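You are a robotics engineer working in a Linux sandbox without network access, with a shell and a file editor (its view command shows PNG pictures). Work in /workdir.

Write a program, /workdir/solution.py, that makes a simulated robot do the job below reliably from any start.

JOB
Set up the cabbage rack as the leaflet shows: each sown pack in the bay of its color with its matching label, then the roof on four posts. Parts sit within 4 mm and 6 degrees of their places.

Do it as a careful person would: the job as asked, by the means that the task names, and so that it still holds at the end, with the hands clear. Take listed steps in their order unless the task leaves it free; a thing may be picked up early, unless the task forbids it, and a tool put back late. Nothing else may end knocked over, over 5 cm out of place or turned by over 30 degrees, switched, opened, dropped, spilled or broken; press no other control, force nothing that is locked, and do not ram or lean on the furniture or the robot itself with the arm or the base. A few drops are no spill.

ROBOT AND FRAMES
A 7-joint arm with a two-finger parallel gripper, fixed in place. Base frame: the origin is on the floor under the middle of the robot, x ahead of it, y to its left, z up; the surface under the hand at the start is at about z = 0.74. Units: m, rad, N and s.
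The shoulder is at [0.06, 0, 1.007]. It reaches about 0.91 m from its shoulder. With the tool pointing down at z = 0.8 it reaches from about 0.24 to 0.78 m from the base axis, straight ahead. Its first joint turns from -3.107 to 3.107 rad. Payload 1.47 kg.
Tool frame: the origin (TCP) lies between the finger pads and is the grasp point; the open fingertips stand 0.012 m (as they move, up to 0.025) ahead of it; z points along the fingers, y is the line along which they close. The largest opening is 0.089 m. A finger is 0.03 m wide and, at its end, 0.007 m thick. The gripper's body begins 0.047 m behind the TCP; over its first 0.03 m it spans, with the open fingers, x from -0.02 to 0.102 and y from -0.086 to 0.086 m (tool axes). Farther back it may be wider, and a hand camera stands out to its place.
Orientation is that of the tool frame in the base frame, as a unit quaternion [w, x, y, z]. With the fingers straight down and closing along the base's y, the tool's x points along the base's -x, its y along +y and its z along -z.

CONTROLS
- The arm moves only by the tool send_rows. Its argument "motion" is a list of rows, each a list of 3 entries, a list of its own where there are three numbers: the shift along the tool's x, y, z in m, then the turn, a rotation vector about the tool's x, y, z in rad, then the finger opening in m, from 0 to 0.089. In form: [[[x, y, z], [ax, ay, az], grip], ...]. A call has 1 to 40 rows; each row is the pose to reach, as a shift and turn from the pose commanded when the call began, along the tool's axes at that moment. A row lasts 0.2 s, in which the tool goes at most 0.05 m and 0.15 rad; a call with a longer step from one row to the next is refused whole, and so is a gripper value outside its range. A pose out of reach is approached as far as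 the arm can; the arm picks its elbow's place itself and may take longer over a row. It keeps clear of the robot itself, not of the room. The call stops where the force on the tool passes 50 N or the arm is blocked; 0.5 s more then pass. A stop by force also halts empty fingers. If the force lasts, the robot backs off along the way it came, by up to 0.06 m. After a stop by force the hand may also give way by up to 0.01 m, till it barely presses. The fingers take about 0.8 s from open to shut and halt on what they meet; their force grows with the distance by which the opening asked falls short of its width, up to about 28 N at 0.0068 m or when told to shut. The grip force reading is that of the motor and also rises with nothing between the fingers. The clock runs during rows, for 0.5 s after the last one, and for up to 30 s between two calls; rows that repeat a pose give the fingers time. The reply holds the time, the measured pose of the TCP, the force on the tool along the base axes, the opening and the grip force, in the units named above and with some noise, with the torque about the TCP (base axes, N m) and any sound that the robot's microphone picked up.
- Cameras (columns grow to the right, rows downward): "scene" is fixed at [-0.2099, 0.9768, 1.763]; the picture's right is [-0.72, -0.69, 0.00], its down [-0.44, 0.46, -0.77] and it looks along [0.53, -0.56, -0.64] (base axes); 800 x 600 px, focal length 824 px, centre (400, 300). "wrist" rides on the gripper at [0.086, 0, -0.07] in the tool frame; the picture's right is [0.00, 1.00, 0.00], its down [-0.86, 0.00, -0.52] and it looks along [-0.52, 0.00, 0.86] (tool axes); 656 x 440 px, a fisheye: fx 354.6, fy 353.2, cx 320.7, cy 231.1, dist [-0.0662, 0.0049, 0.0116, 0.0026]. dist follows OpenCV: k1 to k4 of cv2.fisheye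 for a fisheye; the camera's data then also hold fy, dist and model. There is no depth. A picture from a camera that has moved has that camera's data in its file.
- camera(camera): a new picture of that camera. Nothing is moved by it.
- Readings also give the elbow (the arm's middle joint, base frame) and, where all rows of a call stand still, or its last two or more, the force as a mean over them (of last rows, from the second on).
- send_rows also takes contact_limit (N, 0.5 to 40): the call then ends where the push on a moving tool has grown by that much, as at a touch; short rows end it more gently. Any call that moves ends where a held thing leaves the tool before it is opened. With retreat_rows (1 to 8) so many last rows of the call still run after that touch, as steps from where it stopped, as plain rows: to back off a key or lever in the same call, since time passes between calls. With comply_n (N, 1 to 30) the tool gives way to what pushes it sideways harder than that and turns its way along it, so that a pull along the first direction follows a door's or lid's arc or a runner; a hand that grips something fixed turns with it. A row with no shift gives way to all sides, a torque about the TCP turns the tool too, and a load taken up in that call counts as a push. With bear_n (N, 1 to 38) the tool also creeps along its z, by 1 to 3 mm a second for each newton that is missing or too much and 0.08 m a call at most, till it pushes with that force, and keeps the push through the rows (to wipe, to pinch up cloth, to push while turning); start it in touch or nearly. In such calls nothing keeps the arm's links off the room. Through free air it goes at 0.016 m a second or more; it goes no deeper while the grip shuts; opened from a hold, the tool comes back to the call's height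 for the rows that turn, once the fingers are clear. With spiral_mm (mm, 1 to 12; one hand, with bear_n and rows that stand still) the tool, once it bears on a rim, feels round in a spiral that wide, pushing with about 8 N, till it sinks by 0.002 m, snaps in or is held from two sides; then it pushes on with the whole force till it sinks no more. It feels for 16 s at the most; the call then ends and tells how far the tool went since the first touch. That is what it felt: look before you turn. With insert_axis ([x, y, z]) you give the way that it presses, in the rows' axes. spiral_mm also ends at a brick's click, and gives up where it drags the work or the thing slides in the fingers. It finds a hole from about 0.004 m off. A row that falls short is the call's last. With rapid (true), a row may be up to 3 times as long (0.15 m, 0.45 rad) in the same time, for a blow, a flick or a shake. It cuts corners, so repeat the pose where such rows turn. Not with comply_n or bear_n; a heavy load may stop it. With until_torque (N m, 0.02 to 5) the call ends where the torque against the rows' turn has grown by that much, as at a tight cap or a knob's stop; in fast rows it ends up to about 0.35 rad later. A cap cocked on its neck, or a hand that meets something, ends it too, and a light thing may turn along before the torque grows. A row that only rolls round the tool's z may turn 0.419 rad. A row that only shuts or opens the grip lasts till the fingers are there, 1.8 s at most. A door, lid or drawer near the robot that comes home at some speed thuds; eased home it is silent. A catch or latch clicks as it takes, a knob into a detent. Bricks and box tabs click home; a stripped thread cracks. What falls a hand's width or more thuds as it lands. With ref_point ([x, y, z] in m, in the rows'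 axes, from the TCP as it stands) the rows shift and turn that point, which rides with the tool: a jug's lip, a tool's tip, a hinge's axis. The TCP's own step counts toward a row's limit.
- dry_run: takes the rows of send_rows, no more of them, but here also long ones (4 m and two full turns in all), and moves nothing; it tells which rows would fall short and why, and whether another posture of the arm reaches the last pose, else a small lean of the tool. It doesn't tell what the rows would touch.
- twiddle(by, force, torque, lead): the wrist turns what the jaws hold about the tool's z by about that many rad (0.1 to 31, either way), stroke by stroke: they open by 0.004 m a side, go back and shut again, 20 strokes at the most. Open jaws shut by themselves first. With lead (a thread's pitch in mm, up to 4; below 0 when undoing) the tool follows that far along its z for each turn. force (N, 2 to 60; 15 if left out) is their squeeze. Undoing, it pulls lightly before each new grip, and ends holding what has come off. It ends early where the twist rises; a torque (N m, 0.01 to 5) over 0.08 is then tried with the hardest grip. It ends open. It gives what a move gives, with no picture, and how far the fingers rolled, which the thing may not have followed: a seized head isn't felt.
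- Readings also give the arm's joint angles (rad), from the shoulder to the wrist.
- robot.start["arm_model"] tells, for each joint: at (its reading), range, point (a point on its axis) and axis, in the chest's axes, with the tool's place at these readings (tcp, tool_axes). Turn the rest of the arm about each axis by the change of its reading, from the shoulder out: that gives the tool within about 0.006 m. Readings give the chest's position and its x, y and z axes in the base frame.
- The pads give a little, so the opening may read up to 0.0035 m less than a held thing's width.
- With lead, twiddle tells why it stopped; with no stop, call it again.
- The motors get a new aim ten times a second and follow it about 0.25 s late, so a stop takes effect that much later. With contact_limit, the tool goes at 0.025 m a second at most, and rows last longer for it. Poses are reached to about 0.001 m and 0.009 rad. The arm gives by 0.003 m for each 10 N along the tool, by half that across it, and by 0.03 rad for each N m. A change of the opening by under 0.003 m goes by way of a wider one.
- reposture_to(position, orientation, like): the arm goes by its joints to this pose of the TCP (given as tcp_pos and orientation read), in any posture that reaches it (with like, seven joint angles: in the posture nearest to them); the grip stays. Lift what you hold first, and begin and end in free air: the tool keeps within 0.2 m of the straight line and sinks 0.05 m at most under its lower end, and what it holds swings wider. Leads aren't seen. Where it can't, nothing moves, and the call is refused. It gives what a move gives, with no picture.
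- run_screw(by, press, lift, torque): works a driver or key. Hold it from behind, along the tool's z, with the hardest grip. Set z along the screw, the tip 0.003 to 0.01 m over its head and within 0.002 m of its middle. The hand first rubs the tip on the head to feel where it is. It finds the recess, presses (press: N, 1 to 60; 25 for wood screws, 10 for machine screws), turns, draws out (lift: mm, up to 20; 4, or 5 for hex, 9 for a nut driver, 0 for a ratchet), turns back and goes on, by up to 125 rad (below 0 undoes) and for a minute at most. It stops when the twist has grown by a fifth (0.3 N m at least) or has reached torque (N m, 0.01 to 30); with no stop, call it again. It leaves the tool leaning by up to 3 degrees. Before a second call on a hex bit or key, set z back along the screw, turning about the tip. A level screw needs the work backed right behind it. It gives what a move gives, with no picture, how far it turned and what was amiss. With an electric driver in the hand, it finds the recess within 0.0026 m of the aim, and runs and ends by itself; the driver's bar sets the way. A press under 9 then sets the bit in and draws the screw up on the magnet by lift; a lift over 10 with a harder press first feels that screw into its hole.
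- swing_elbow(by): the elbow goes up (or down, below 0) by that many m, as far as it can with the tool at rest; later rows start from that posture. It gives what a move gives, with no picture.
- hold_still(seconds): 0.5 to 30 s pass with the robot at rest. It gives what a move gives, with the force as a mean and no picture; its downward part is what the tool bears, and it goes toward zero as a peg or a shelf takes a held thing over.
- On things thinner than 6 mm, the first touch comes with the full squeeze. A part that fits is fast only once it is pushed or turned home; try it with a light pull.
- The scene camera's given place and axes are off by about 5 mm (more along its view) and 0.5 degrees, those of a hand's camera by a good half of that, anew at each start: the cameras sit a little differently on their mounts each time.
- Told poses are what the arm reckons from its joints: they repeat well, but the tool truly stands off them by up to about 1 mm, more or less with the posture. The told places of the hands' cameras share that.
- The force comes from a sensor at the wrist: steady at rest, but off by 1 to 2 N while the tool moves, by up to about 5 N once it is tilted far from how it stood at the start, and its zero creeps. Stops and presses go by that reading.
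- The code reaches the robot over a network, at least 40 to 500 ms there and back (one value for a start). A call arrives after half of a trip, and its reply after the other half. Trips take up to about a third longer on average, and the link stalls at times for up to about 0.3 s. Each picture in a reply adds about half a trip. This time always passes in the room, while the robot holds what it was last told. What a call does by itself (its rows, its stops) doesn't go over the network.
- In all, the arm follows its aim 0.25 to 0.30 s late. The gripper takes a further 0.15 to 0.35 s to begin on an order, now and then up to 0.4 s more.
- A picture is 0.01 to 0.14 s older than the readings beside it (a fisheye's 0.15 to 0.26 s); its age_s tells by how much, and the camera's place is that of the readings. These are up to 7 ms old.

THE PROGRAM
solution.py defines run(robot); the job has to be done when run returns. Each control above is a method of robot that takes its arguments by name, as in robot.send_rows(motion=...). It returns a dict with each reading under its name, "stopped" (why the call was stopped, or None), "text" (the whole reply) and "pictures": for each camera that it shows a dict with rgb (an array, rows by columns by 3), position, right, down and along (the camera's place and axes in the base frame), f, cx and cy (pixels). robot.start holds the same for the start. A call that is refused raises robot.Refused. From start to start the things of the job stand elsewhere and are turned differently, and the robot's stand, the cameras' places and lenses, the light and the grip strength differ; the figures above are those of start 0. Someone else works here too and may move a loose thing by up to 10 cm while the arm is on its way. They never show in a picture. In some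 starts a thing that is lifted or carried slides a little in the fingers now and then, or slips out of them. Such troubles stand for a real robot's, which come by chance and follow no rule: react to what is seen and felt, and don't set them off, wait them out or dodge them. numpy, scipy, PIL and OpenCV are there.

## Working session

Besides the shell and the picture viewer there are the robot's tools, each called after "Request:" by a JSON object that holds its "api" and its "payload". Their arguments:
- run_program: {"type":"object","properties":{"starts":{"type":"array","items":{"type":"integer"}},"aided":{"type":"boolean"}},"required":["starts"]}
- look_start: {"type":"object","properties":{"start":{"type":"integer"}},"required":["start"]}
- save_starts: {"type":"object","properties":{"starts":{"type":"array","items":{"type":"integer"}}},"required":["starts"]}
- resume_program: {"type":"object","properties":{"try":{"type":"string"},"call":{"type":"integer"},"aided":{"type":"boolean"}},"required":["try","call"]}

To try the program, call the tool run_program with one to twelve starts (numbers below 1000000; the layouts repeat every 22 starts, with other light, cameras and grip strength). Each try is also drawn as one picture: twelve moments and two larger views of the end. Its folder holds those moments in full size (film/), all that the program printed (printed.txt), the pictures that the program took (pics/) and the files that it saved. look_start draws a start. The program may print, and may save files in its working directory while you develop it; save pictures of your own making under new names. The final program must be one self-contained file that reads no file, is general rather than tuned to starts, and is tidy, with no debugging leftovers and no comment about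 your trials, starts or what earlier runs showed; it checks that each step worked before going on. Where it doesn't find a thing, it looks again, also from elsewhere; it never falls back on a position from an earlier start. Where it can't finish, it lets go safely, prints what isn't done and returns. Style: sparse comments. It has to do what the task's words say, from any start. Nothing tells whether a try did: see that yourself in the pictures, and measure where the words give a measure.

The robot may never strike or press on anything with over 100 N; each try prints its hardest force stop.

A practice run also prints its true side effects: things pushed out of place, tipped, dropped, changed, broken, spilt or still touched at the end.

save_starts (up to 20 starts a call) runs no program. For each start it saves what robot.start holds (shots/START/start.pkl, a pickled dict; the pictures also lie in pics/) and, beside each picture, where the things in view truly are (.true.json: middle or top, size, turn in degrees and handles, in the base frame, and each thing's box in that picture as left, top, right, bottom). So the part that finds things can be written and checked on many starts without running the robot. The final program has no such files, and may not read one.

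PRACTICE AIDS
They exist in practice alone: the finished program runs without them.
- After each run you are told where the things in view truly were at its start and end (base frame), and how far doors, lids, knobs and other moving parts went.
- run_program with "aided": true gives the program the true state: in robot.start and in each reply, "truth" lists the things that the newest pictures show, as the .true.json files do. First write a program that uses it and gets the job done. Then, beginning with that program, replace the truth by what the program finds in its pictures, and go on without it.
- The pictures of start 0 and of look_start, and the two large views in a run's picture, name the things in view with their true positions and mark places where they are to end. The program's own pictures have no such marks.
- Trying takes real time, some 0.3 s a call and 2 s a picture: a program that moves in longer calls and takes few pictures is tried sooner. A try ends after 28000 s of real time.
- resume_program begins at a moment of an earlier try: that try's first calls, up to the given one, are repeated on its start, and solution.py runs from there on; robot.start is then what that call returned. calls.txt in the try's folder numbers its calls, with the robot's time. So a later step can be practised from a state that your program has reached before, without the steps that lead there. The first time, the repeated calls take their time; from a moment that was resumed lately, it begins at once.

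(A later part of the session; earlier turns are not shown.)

```bash
cd /workdir && ls && cat build.sh && wc -l src/* && cat src/p0_parts.py
```

```text
__pycache__
base.py
build.sh
cal.py
ed.py
exp1.py
exp2.py
exp3.py
lg.py
meas.py
meas2.py
meas3.py
mont.py
off.py
old
par0.npy
pics
runs
shots
solution.py
src
start0
stats.py
summ.sh
tmp
tv1.py
vis0.py
#!/bin/bash
# ./build.sh | ./build.sh final | ./build.sh RUN_FOLDER CALL (state for resume_program)
cd /workdir
if [ "$1" = final ]; then cat src/p[0-9]*.py | grep -v '# DEV$' > solution.py; else cat src/p[0-9]*.py src/dev.py > solution.py; fi
if [ -n "$2" ]; then echo >> solution.py; echo "_N0[0] = $2" >> solution.py; echo "_RESUME = $(grep "^$2 " runs/$1/states.txt | tail -1 | cut -d' ' -f2-)" >> solution.py; fi
python3 -m py_compile solution.py && wc -l solution.py
   54 src/dev.py
  140 src/p0_parts.py
  376 src/p1_vision.py
  154 src/p2_arm.py
  258 src/p3_job.py
  418 src/p4_steps.py
 1400 total
"""Sets up the cabbage rack: packs into their bays, labels into the packs, four posts, then the roof."""
import itertools

import cv2
import numpy as np
from scipy.spatial.transform import Rotation

# ---------------------------------------------------------------- geometry

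TABLE = 0.74
UP = np.array([0.0, 0.0, 1.0])
DEG = np.pi / 180
COLOURS = ('green', 'red', 'yellow', 'blue', 'purple')

# Every part has its origin in the middle of its foot; the rack's +y is its back, a pack's +y its slot end.
RACK_SIZE, BAY_PITCH, RACK_FLOOR, BLOCK_FLOOR = (0.35, 0.15, 0.04), 0.058, 0.01, 0.006
HOLES = [(-0.156, 0.052), (0.156, 0.052), (-0.156, -0.052), (0.156, -0.052)]
PACK_SIZE, CELL_PITCH, SLOT_Y, SLOT_FLOOR = (0.042, 0.124, 0.058), 0.041, 0.0432, 0.022
LABEL_SIZE, LABEL_BLOCK_SIZE = (0.022, 0.002, 0.1), (0.172, 0.05, 0.036)
LABEL_SEATS = (-0.064, -0.032, 0.0, 0.032, 0.064)
POST_LENGTH, POST_SHAFT, POST_RADIUS, POST_BLOCK_SIZE = 0.206, 0.185, 0.008, (0.19, 0.07, 0.04)
POST_SIZE = (2 * POST_RADIUS, 2 * POST_RADIUS, POST_LENGTH)
POST_SEATS = (-0.072, -0.024, 0.024, 0.072)
ROOF_SIZE, BAR_SIZE = (0.35, 0.138, 0.012), (0.02, 0.138, 0.034)
LEAFLET_WIDTH, LEAFLET_SLOPE = 0.42, np.array([0.0, 0.148, 0.265])


def wrap(angle):
    return (angle + np.pi) % (2 * np.pi) - np.pi


def unit(v):
    return v / np.linalg.norm(v, axis=-1, keepdims=True)


def heading_vector(angle):
    return np.array([np.cos(angle), np.sin(angle), 0.0])


def heading_of(v):
    return np.arctan2(v[1], v[0])


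def turn(vector):
    return cv2.Rodrigues(np.array(vector, float))[0]


def turn_vector(R):
    return Rotation.from_matrix(R).as_rotvec()


def turn_between(a, b):
    axis = np.cross(a, b)
    sine = np.linalg.norm(axis)
    return turn(axis / sine * np.arctan2(sine, a @ b)) if sine > 1e-9 else np.eye(3)


class Pose:
    def __init__(self, p, R=np.eye(3)):
        self.p, self.R = np.array(p, float), R

    @staticmethod
    def standing(x, y, yaw, z=TABLE):
        return Pose([x, y, z], turn(yaw * UP))

    def __call__(self, points):
        return np.asarray(points) @ self.R.T + self.p

    def __matmul__(self, other):
        return Pose(self(other.p), self.R @ other.R)

    def local(self, points):
        return (np.asarray(points) - self.p) @ self.R

    def inverse(self):
        return Pose(-self.p @ self.R, self.R.T)

    def shifted(self, by):
        return Pose(self.p + by, self.R)

    def distance(self, other):
        return np.linalg.norm(self.p - other.p)

    def angle(self, other):
        return np.arccos(np.clip((np.trace(self.R.T @ other.R) - 1) / 2, -1, 1))

    @property
    def yaw(self):
        return heading_of(self.R[:, 0])

    @property
    def tilt(self):
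        return np.arccos(np.clip(self.R[2, 2], -1, 1))


def lattice(xs, ys, zs):
    return np.array(list(itertools.product(*map(np.atleast_1d, (xs, ys, zs)))), float)


def span(lo, hi, step):
    return np.linspace(lo, hi, max(2, int(np.ceil((hi - lo) / step)) + 1))


def outline(hx, hy, z, step):
    return np.vstack([lattice(span(-hx, hx, step), (-hy, hy), z), lattice((-hx, hx), span(-hy, hy, step), z)])


def corners_of(size):
    """The low and the high corner of a box that stands on its origin."""
    return np.array([(-size[0] / 2, -size[1] / 2, 0), (size[0] / 2, size[1] / 2, size[2])])


def box_points(size, step):
    """Points on the sides and the top of a box."""
    hx, hy, h = size[0] / 2, size[1] / 2, size[2]
    return np.vstack([outline(hx, hy, span(0, h, step), step), lattice(span(-hx, hx, step), span(-hy, hy, step), h)])


def fingertip(gap):
    return np.interp(gap, [0.03, 0.05, 0.07, 0.089], [0.025, 0.023, 0.019, 0.012])


def hand_boxes(gap):
    """The gripper as boxes (low and high corner) in the tool frame; the first eight are the fingers."""
    g, t = gap / 2, fingertip(gap)
    boxes = []
    for wide, inner, outer, back, front in ((0.016, g, g + 0.007, t - 0.017, t), (0.016, g, g + 0.0115, t - 0.037, t - 0.017),
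                                            (0.018, g, g + 0.018, t - 0.052, t - 0.037),
                                            (0.018, g, min(0.086, g + 0.046), -0.055, t - 0.052)):
        boxes += [[(-wide, inner, back), (wide, outer, front)], [(-wide, -outer, back), (wide, -inner, front)]]
    boxes += [[(-0.021, -0.086, -0.08), (0.021, 0.086, -0.047)], [(0.065, -0.025, -0.11), (0.105, 0.025, -0.047)],
              [(0.0, -0.02, -0.16), (0.09, 0.02, -0.09)], [(-0.04, -0.06, -0.17), (0.04, 0.06, -0.08)],
              [(-0.05, -0.05, -0.3), (0.05, 0.05, -0.17)]]
    return np.array(boxes)


def box_corners(box):
    return lattice(*box.T)
```

```bash
cd /workdir && cat src/p1_vision.py
```

```text
# ---------------------------------------------------------------- pictures

# Tones are log(R/G), log(B/G) in a picture whose bench top has been made grey.
TONES = {'green': (-0.68, -0.43), 'red': (0.8, 0.02), 'yellow': (0.13, -0.98), 'blue': (-0.5, 0.63), 'purple': (0.34, 0.72)}
FAINTEST = {'green': 0.25, 'red': 0.42, 'yellow': 0.48, 'blue': 0.3, 'purple': 0.25}


def ramp(x, zero, one):
    return np.clip((x - zero) / (one - zero), 0, 1)


def bench_grey(rgb):
    """The commonest near-neutral colour of a picture of the bench."""
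    px = cv2.blur(rgb.astype(np.float32), (5, 5))[::3, ::3].reshape(-1, 3) + 1
    a, b = np.log(px[:, 0] / px[:, 1]), np.log(px[:, 2] / px[:, 1])
    ok = (px[:, 1] > 70) & (px[:, 1] < 215) & (abs(a - 0.07) < 0.2) & (abs(b + 0.07) < 0.2)
    counts, edges_a, edges_b = np.histogram2d(a[ok], b[ok], 60, [[-0.2, 0.4], [-0.4, 0.2]])
    i, j = np.unravel_index(cv2.GaussianBlur(counts, (0, 0), 1.5).argmax(), counts.shape)
    return np.median(px[ok & (abs(a - edges_a[i] - 0.005) < 0.03) & (abs(b - edges_b[j] - 0.005) < 0.03)], axis=0)


def sample(image, uv):
    flat = np.clip(uv, -9, 9999).reshape(-1, 2).astype(np.float32)
    count = len(flat)
    grid = np.resize(flat, (count // 1000 + 1, 1000, 2))
    values = cv2.remap(image, grid, None, cv2.INTER_LINEAR, borderValue=0)
    return values.reshape(-1, *image.shape[2:])[:count].reshape(uv.shape[:-1] + image.shape[2:])


class View:
    """One picture with its camera; `fix` corrects the camera's place on its mount."""

    def __init__(self, picture, grey, fix=np.zeros(6), hand=None, gap=0.089):
        u, _, vt = np.linalg.svd(np.array([picture['right'], picture['down'], picture['along']]).T)
        self.told = Pose(picture['position'], u @ vt)
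        self.focal = np.array([picture['f'], picture.get('fy', picture['f'])])
        self.middle = np.array([picture['cx'], picture['cy']])
        self.dist = picture.get('dist')
        self.hand = hand
        self.correct(fix)
        image = (picture['rgb'].astype(np.float32) + 4) / (grey + 4).astype(np.float32)
        soft = cv2.GaussianBlur(image, (0, 0), 0.7)
        self.a, self.b = np.log(soft[..., 0] / soft[..., 1]), np.log(soft[..., 2] / soft[..., 1])
        value = soft.max(axis=2)
        bench = value[(np.hypot(self.a, self.b) < 0.05) & (value > 0.65) & (value < 1.28)]
        exposure = np.float32(np.median(bench) if bench.size > 5000 else 1)
        self.image, self.value = image / exposure, value / exposure
        self.maps = {}
        self.clear = np.ones(value.shape, np.float32)
        if hand is not None:
            rows, columns = np.indices(value.shape)
            self.clear[np.hypot(columns - self.middle[0], rows - self.middle[1]) > 0.98 * self.focal[0]] = 0
            for box in hand_boxes(gap)[:8]:
                self.cover(hand(box_corners(box)))

    def correct(self, fix):
        self.camera = self.told @ Pose(fix[:3], turn(fix[3:]))

    def cover(self, points):
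        hull = cv2.convexHull(np.round(self.project(points)).astype(np.int32))
        cv2.fillConvexPoly(self.clear, hull, 0)
        cv2.polylines(self.clear, [hull], True, 0, 7)

    def project(self, points):
        q = self.camera.local(points)
        if self.dist is None:
            scale = 1 / np.maximum(q[..., 2], 1e-3)
        else:
            r = np.hypot(q[..., 0], q[..., 1]) + 1e-12
            t = np.minimum(np.arctan2(r, q[..., 2]), 1.5)
            scale = t * np.polyval([*self.dist[::-1], 1], t * t) / r
        return q[..., :2] * scale[..., None] * self.focal + self.middle

    def sees(self, points, solids=()):
        seen = sample(self.clear, self.project(points)) > 0.99
        for pose, size in solids:
            eye = pose.local(self.camera.p)
            ray = pose.local(points) - eye + 1e-12
            low, high = (corners_of(size)[:, None] - eye) / ray
            enter, leave = np.minimum(low, high).max(axis=1), np.maximum(low, high).min(axis=1)
            seen &= (enter > leave) | ((1 - enter) * np.linalg.norm(ray, axis=1) < 0.002)
        return seen

    def near_tone(self, a, b, radius):
        return ramp(np.hypot(self.a - a, self.b - b), 1.25 * radius, 0.75 * radius)

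    def material(self, name):
        """How much each pixel looks like a material, 0 to 1."""
        if name not in self.maps:
            self.maps[name] = self.classify(name).astype(np.float32)
        return self.maps[name]

    def classify(self, name):
        if name in TONES:
            a, b = TONES[name]
            along, across = (self.a * a + self.b * b) / (a * a + b * b), (self.a * b - self.b * a) / (a * a + b * b)
            return (ramp(along, FAINTEST[name], FAINTEST[name] + 0.2) * ramp(abs(across) - 0.25 * along, 0.2, 0.1)
                    * ramp(self.value, 0.2, 0.3))
        if name.endswith(' rim'):
            return cv2.dilate(self.material(name[:-4]), np.ones((3, 3)))
        value = self.value
        return {'vivid': lambda: np.max([self.material(c) for c in COLOURS], axis=0),
                'wood': lambda: self.near_tone(0.15, -0.29, 0.15) * ramp(value, 0.75, 0.95),
                'post': lambda: self.near_tone(0.28, -0.28, 0.11) * ramp(value, 1.2, 1.0),
                'timber': lambda: self.near_tone(0.2, -0.3, 0.18),
                'soil': lambda: self.near_tone(0.26, -0.09, 0.22) * ramp(value, 0.85, 0.65),
                'dark': lambda: ramp(value, 0.95, 0.75),
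                'panel': lambda: self.near_tone(-0.08, 0.12, 0.11) * ramp(value, 0.95, 0.8),
                'bench': lambda: self.near_tone(0, 0, 0.12) * ramp(value, 0.35, 0.5),
                'white': lambda: self.near_tone(0, 0, 0.13) * ramp(value, 1.12, 1.26)}[name]()

    def share(self, name, points, solids=()):
        """The mean of a material over those of the points that are in sight, or nan."""
        seen = self.sees(points, solids)
        return sample(self.material(name), self.project(points[seen])).mean() if seen.mean() > 0.3 else np.nan


# ---------------------------------------------------------------- models

BRIGHT, WARM, DARKER = np.ones(3) / 3, np.array([1.0, 0.0, -1.0]), np.array([0.0, -0.5, -0.5])
HIDDEN, SHOWN, ALWAYS = 1, -1, 0


class Model:
    """A part's looks: probes (weight, material, points) to find it by, and edges to measure it by."""

    def __init__(self, symmetric=False, step=0.004):
        self.period, self.step = np.pi if symmetric else 2 * np.pi, step
        self.probes, self.edges, self.solids, self.rods = [], np.zeros((0, 13)), [], []

    def include(self, part, pose, weight):
        self.probes += [(weight * w, material, np.round(pose(points), 3)) for w, material, points in part.probes if w >= 1]
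        self.edge(pose(part.edges[:, :3]), part.edges[:, 3:6] @ pose.R.T, part.edges[:, 6:9] @ pose.R.T, part.edges[:, 9:12], part.edges[:, 12:])

    def edges_from(self, eye):
        """The fixed edges and the outlines of the rods (foot, lowest and highest level, radius, if the foot shows)."""
        seen = Model()
        for foot, low, high, r, whole in self.rods:
            towards, beside = heading_of(eye - foot), np.arccos(min(1.0, r / np.hypot(*(eye - foot)[:2])))
            for side in (-beside, beside):
                out = heading_vector(towards + side)
                seen.edge(foot + r * out + np.outer(span(low, high, 0.005), UP), UP, out, DARKER, ALWAYS)
            if whole:
                out = np.array([heading_vector(towards + a) for a in beside * np.linspace(-0.75, 0.75, 11)])
                seen.edge(foot + r * out + 0.002 * UP, np.cross(UP, out), unit(out - UP), DARKER, ALWAYS)
        return np.vstack([self.edges, seen.edges])

    def solids_at(self, pose):
        return [(pose @ place, size) for place, size in self.solids]

    def probe(self, weight, material, *points):
        self.probes.append((weight, material, np.vstack(points)))

    def edge(self, points, along, outward, contrast, when):
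        """An edge over which `contrast` falls; it counts `when` the face beside it is hidden or shown."""
        columns = [np.broadcast_to(c, points.shape) for c in (points, along, outward, contrast)]
        self.edges = np.vstack([self.edges, np.hstack(columns + [np.broadcast_to(when, (len(points), 1))])])

    def rectangle(self, x, y, z, hx, hy, contrast, when, step, hollow=False, corner=0.003):
        for sign in (-1, 1):
            out = -sign if hollow else sign
            if hx > corner:
                self.edge(lattice(span(x - hx + corner, x + hx - corner, step), y + sign * hy, z), (1, 0, 0), (0, out, 0), contrast, when)
            if hy > corner:
                self.edge(lattice(x + sign * hx, span(y - hy + corner, y + hy - corner, step), z), (0, 1, 0), (out, 0, 0), contrast, when)

    def hole(self, x, y, z, radius, count=20):
        out = np.array([heading_vector(a) for a in np.arange(count) * 2 * np.pi / count])
        self.edge(radius * out + (x, y, z), np.cross(UP, out), -out, BRIGHT, ALWAYS)

    def block(self, size, step):
        self.rectangle(0, 0, size[2], size[0] / 2, size[1] / 2, WARM, HIDDEN, step)
        self.rectangle(0, 0, 0, size[0] / 2, size[1] / 2, WARM, SHOWN, 2 * step)


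def rack_model(filled=(), posts=()):
    model, top = Model(), RACK_SIZE[2]
    bays = BAY_PITCH * np.arange(-2, 3)
    model.probe(1, 'wood', lattice((-0.168, -0.143, 0.143, 0.168), (-0.03, 0, 0.03), top), lattice(span(-0.16, 0.16, 0.04), 0.068, top))
    model.probe(1, 'vivid', lattice(np.add.outer(bays, (-0.017, 0, 0.017)).ravel(), -0.068, top))
    empty = [x for k, x in enumerate(bays) if k not in filled]
    for x in empty:
        model.probe(0.2, 'dark', lattice((x - 0.012, x + 0.012), (-0.045, 0, 0.025), top))
        model.rectangle(x, 0, top, 0.0195, 0.0605, BRIGHT, HIDDEN, 0.014, hollow=True)
    model.probe(0.5, 'bench', outline(0.195, 0.095, top / 2, 0.06))
    model.rectangle(0, 0, top, 0.175, 0.075, WARM, HIDDEN, 0.012)
    for k, (x, y) in enumerate(HOLES):
        if k not in posts:
            model.hole(x, y, top, 0.0082)
    return model


def roof_model():
    model, top = Model(symmetric=True), ROOF_SIZE[2]
    model.probe(1.5, 'panel', lattice((-0.125, -0.08, -0.035, 0.035, 0.08, 0.125), (-0.048, 0, 0.048), top))
    model.probe(1, 'wood', lattice((-0.168, -0.142, 0.142, 0.168), (-0.03, 0, 0.03), top),
                lattice((-0.12, -0.06, 0.06, 0.12), (-0.063, 0.063), top), lattice(0, span(-0.05, 0.05, 0.03), BAR_SIZE[2]))
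    model.rectangle(0, 0, top, 0.175, 0.069, WARM, HIDDEN, 0.014)
    model.rectangle(0, 0, top, 0.135, 0.057, WARM, HIDDEN, 0.014, hollow=True)
    model.rectangle(0, 0, top - 0.001, 0.135, 0.057, WARM, SHOWN, 0.028, hollow=True)
    for x, y in HOLES:
        model.hole(x, y, top, 0.006, 16)
    return model


def pack_model(colour):
    model, top = Model(step=0.003), PACK_SIZE[2]
    cells = CELL_PITCH * np.arange(-1, 2)
    model.probe(1, colour + ' rim', outline(0.02, 0.061, top, 0.014), lattice((-0.01, 0.01), (-0.0205, 0.0205), top))
    model.probe(1, 'soil', lattice((-0.011, 0, 0.011), np.r_[np.add.outer(cells[:2], (-0.011, 0, 0.011)).ravel(), 0.03], top))
    model.probe(-0.5, colour, lattice((-0.01, 0.01), np.add.outer(cells[:2], (-0.01, 0, 0.01)).ravel(), top))
    model.probe(0.4, colour + ' rim', lattice((-0.01, 0, 0.01), (0.039, 0.048), top))
    rgb = np.exp([TONES[colour][0], 0, TONES[colour][1]])
    rgb *= 1.25 / rgb.max()
    on_soil, on_grey = 0.7 * unit(rgb - (0.48, 0.37, 0.34)), unit(rgb - rgb.mean())
    for y in cells:
        model.rectangle(0, y, top, 0.0185, 0.0185, on_soil, HIDDEN, 0.004, hollow=True, corner=0.005)
    model.rectangle(0, 0, top, 0.021, 0.062, on_grey, HIDDEN, 0.006, corner=0.005)
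    model.rectangle(0, SLOT_Y, top, 0.017, 0.0062, on_soil, HIDDEN, 0.003, corner=0.007)
    model.rectangle(0, SLOT_Y, top, 0.014, 0.0035, on_soil, HIDDEN, 0.003, hollow=True, corner=0.004)
    return model


def post_block_model(seats=range(4)):
    model, top = Model(), POST_BLOCK_SIZE[2]
    model.probe(1, 'timber', outline(0.089, 0.029, top, 0.025))
    model.probe(1, 'bench', outline(0.11, 0.052, top / 2, 0.03))
    model.probe(-0.5, 'timber', outline(0.103, 0.043, top, 0.03))
    if len(seats):
        model.probe(len(seats) / 4, 'post', lattice([POST_SEATS[k] for k in seats], 0, (0.08, 0.12, 0.16)))
    model.block(POST_BLOCK_SIZE, 0.006)
    for k in seats:
        model.rods.append((np.array([POST_SEATS[k], 0, 0]), top + 0.003, top + 0.05, POST_RADIUS, False))
        model.solids.append((Pose([POST_SEATS[k], 0, top + 0.001]), (0.0125, 0.0125, POST_LENGTH - top)))
    for k in set(range(4)) - set(seats):
        model.hole(POST_SEATS[k], 0, top, 0.0082, 12)
    return model


def label_block_model():
    model, top = Model(symmetric=True, step=0.003), LABEL_BLOCK_SIZE[2]
    model.probe(1, 'wood', outline(0.081, 0.02, top, 0.02))
    model.probe(1, 'bench', outline(0.1, 0.04, top / 2, 0.025))
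    model.probe(-0.5, 'timber', outline(0.093, 0.032, top, 0.025))
    model.block(LABEL_BLOCK_SIZE, 0.005)
    return model


def leaflet_model():
    model = Model(step=0.006)
    model.probe(1, 'white', *[lattice(span(-0.2, 0.2, 0.03), *(k * LEAFLET_SLOPE[1:])) for k in (0.06, 0.1)])
    model.probe(0.6, 'white', *[lattice((-0.2, 0.2), *(k * LEAFLET_SLOPE[1:])) for k in (0.2, 0.4, 0.6)])
    model.probe(-1, 'white', lattice(span(-0.2, 0.2, 0.03), -0.008, 0))
    model.probe(-0.6, 'white', *[lattice((-0.222, 0.222), *(k * LEAFLET_SLOPE[1:])) for k in (0.06, 0.2, 0.4)])
    return model


def post_model():
    model = Model()
    model.rods.append((np.zeros(3), 0.005, POST_SHAFT - 0.005, POST_RADIUS, True))
    model.probe(1, 'post', lattice(0, 0, span(0.03, 0.17, 0.01)))
    return model


def agreement(view, model, pose):
    """The score of `search` for one pose, over the probes that are in sight."""
    solids = model.solids_at(pose)
    shares = [(weight, view.share(material, pose(points), () if material == 'post' else solids)) for weight, material, points in model.probes]
    shares = [(weight, share) for weight, share in shares if not np.isnan(share)]
    return sum(w * s for w, s in shares) / max(1.5, sum(max(w, 0) for w, _ in shares))


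def search(view, model, centre, radius, yaws=None, height=TABLE, taken=()):
    """The level pose near `centre` that agrees best with the model's probes, and its score of at most 1."""
    step = model.step
    yaws = np.arange(0, model.period, 5 * DEG) if yaws is None else yaws
    half = int(radius / step)
    rim = int(max(np.hypot(*points[:, :2].T).max() for _, _, points in model.probes) / step) + 2
    ticks = step * np.arange(-half - rim, half + rim + 1)
    plane = np.dstack(np.meshgrid(centre[0] + ticks, centre[1] + ticks, [0.0], indexing='ij')).reshape(len(ticks), -1, 3)
    total = sum(max(weight, 0) for weight, _, _ in model.probes)
    layers = []
    for weight, material, points in model.probes:
        for z in np.unique(points[:, 2]):
            uv = view.project(plane + (height + z) * UP)
            clear = sample(view.clear, uv) * np.float32(weight / total / len(points))
            layers.append((np.dstack([sample(view.material(material), uv) * clear, np.maximum(clear, 0)]), points[points[:, 2] == z]))
    barred = np.zeros((2 * half + 1,) * 2, np.float32)
    for pose, size in taken:
        inside = abs(pose.local(plane[rim:-rim, rim:-rim])[..., :2]) < np.array(size[:2]) / 2 + 0.01
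        barred[inside.all(axis=2)] = -9
    best, side = (-np.inf, None), 2 * half + 1
    for yaw in yaws:
        sums, R = np.zeros((side, side, 2), np.float32), turn(yaw * UP)
        for layer, points in layers:
            for i, j in np.round(points @ R[:2].T / step).astype(int) + rim:
                sums += layer[i:i + side, j:j + side]
        score = barred + sums[..., 0] / (0.4 + 0.6 * sums[..., 1])
        i, j = np.unravel_index(score.argmax(), score.shape)
        if score[i, j] > best[0]:
            best = score[i, j], Pose.standing(*plane[i + rim, j + rim, :2], yaw, height)
    return best[1], best[0]


def find_edges(view, model, pose, reach):
    """Where the picture shows each edge point in sight: the point, image normal, place along that, and if found."""
    edges = model.edges_from(pose.local(view.camera.p))
    points, outward = pose(edges[:, :3]), edges[:, 6:9] @ pose.R.T
    sight = view.camera.p - points
    distance = np.linalg.norm(sight, axis=1)
    facing = (outward * sight).sum(axis=1) / distance
    uv = view.project(points)
    along = unit(view.project(points + 1e-4 * edges[:, 3:6] @ pose.R.T) - uv + 1e-12)
    normal = along[:, ::-1] * (1, -1)
    normal *= np.sign(((view.project(points + 1e-4 * outward) - uv) * normal).sum(axis=1))[:, None]
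    in_sight = np.min([sample(view.clear, uv + k * normal) for k in (-3, 0, 3)], axis=0) > 0.99
    rows = np.flatnonzero(in_sight & view.sees(points, model.solids_at(pose)) & (edges[:, 12] * (facing - 0.08) <= 0))
    if len(rows) == 0:
        return np.zeros((0, 3)), np.zeros((0, 2)), np.zeros(0), np.zeros(0, bool)
    uv, along, normal = uv[rows], along[rows], normal[rows]
    width = np.maximum(2.0, reach * view.focal[0] / distance[rows])[:, None]
    offsets = np.arange(-np.ceil(width.max()) - 2, np.ceil(width.max()) + 2.1, 0.5)
    line = uv[:, None] + offsets[:, None] * normal[:, None]
    colours = np.mean([sample(view.image, line + k * along[:, None]) for k in (-1, 0, 1)], axis=0)
    profile = np.einsum('nkc,nc->nk', colours, edges[rows, 9:12])
    fall = -cv2.filter2D(profile, -1, np.array([[-0.15, -0.35, -0.3, 0, 0.3, 0.35, 0.15]]))
    peak = (fall >= np.roll(fall, 1, axis=1)) & (fall > np.roll(fall, -1, axis=1)) & (abs(offsets) <= width)
    k = np.clip(np.argmax(peak * fall * (1 - 0.5 * (offsets / width) ** 2), axis=1), 1, len(offsets) - 2)
    before, at, after = (fall[np.arange(len(rows)), k + d] for d in (-1, 0, 1))
    offset = offsets[k] + 0.25 * (after - before) / np.maximum(2 * at - before - after, 1e-6)
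    return edges[rows, :3], normal, (uv * normal).sum(axis=1) + offset, peak[np.arange(len(rows)), k] & (at > 0.04)


ON_BENCH = np.array([0.02, 0.02, 1e-5, 1e-5, 1e-5, 0.2])
LOOSE = np.array([0.01, 0.01, 0.01, 0.1, 0.1, 0.1])
MOUNT = np.array([0.003, 0.003, 0.003, 0.006, 0.006, 0.006])


def fit(views, model, start, freedom=ON_BENCH, reach=0.006, pivot=np.zeros(3), fix=None):
    """Moves a pose till the model's edges lie on the pictures'; gives it and the share of edges that do.

    `freedom` is the doubt in shift and turn along the part's own axes. A `fix` is improved in place."""
    doubt = freedom if fix is None else np.r_[freedom, MOUNT]
    x = np.zeros(6) if fix is None else np.r_[np.zeros(6), fix]

    def place(x):
        if fix is not None:
            for view in views:
                view.correct(x[6:])
        R = turn(x[3:6])
        return start @ Pose(x[:3] + pivot - R @ pivot, R)

    def misses(x, matches):
        pose = place(x)
        return np.concatenate([((view.project(pose(points)) * normal).sum(axis=1) - at)[found]
                               for view, (points, normal, at, found) in zip(views, matches)])

    for width in (reach, reach, reach / 2, reach / 3, 0.001, 0.001):
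        pose = place(x)
        matches = [find_edges(view, model, pose, width) for view in views]
        miss = misses(x, matches)
        if len(miss) < 12:
            return start, 0.0
        slope = np.array([(misses(x + 1e-5 * e, matches) - miss) / 1e-5 for e in np.eye(len(x))]).T
        change = np.zeros(len(x))
        for _ in range(6):
            left = miss + slope @ change
            weight = 1 / (1 + (left / max(0.4, 1.2 * np.median(abs(left)))) ** 2) ** 2
            change = -np.linalg.solve(slope.T * weight @ slope + np.diag(doubt ** -2.0), slope.T * weight @ miss + x / doubt ** 2)
        x = x + change
    miss = misses(x, matches)
    if fix is not None:
        fix[:] = x[6:]
    return place(x), (abs(miss) < 1.0).sum() / max(40, sum(len(m[0]) for m in matches))
```

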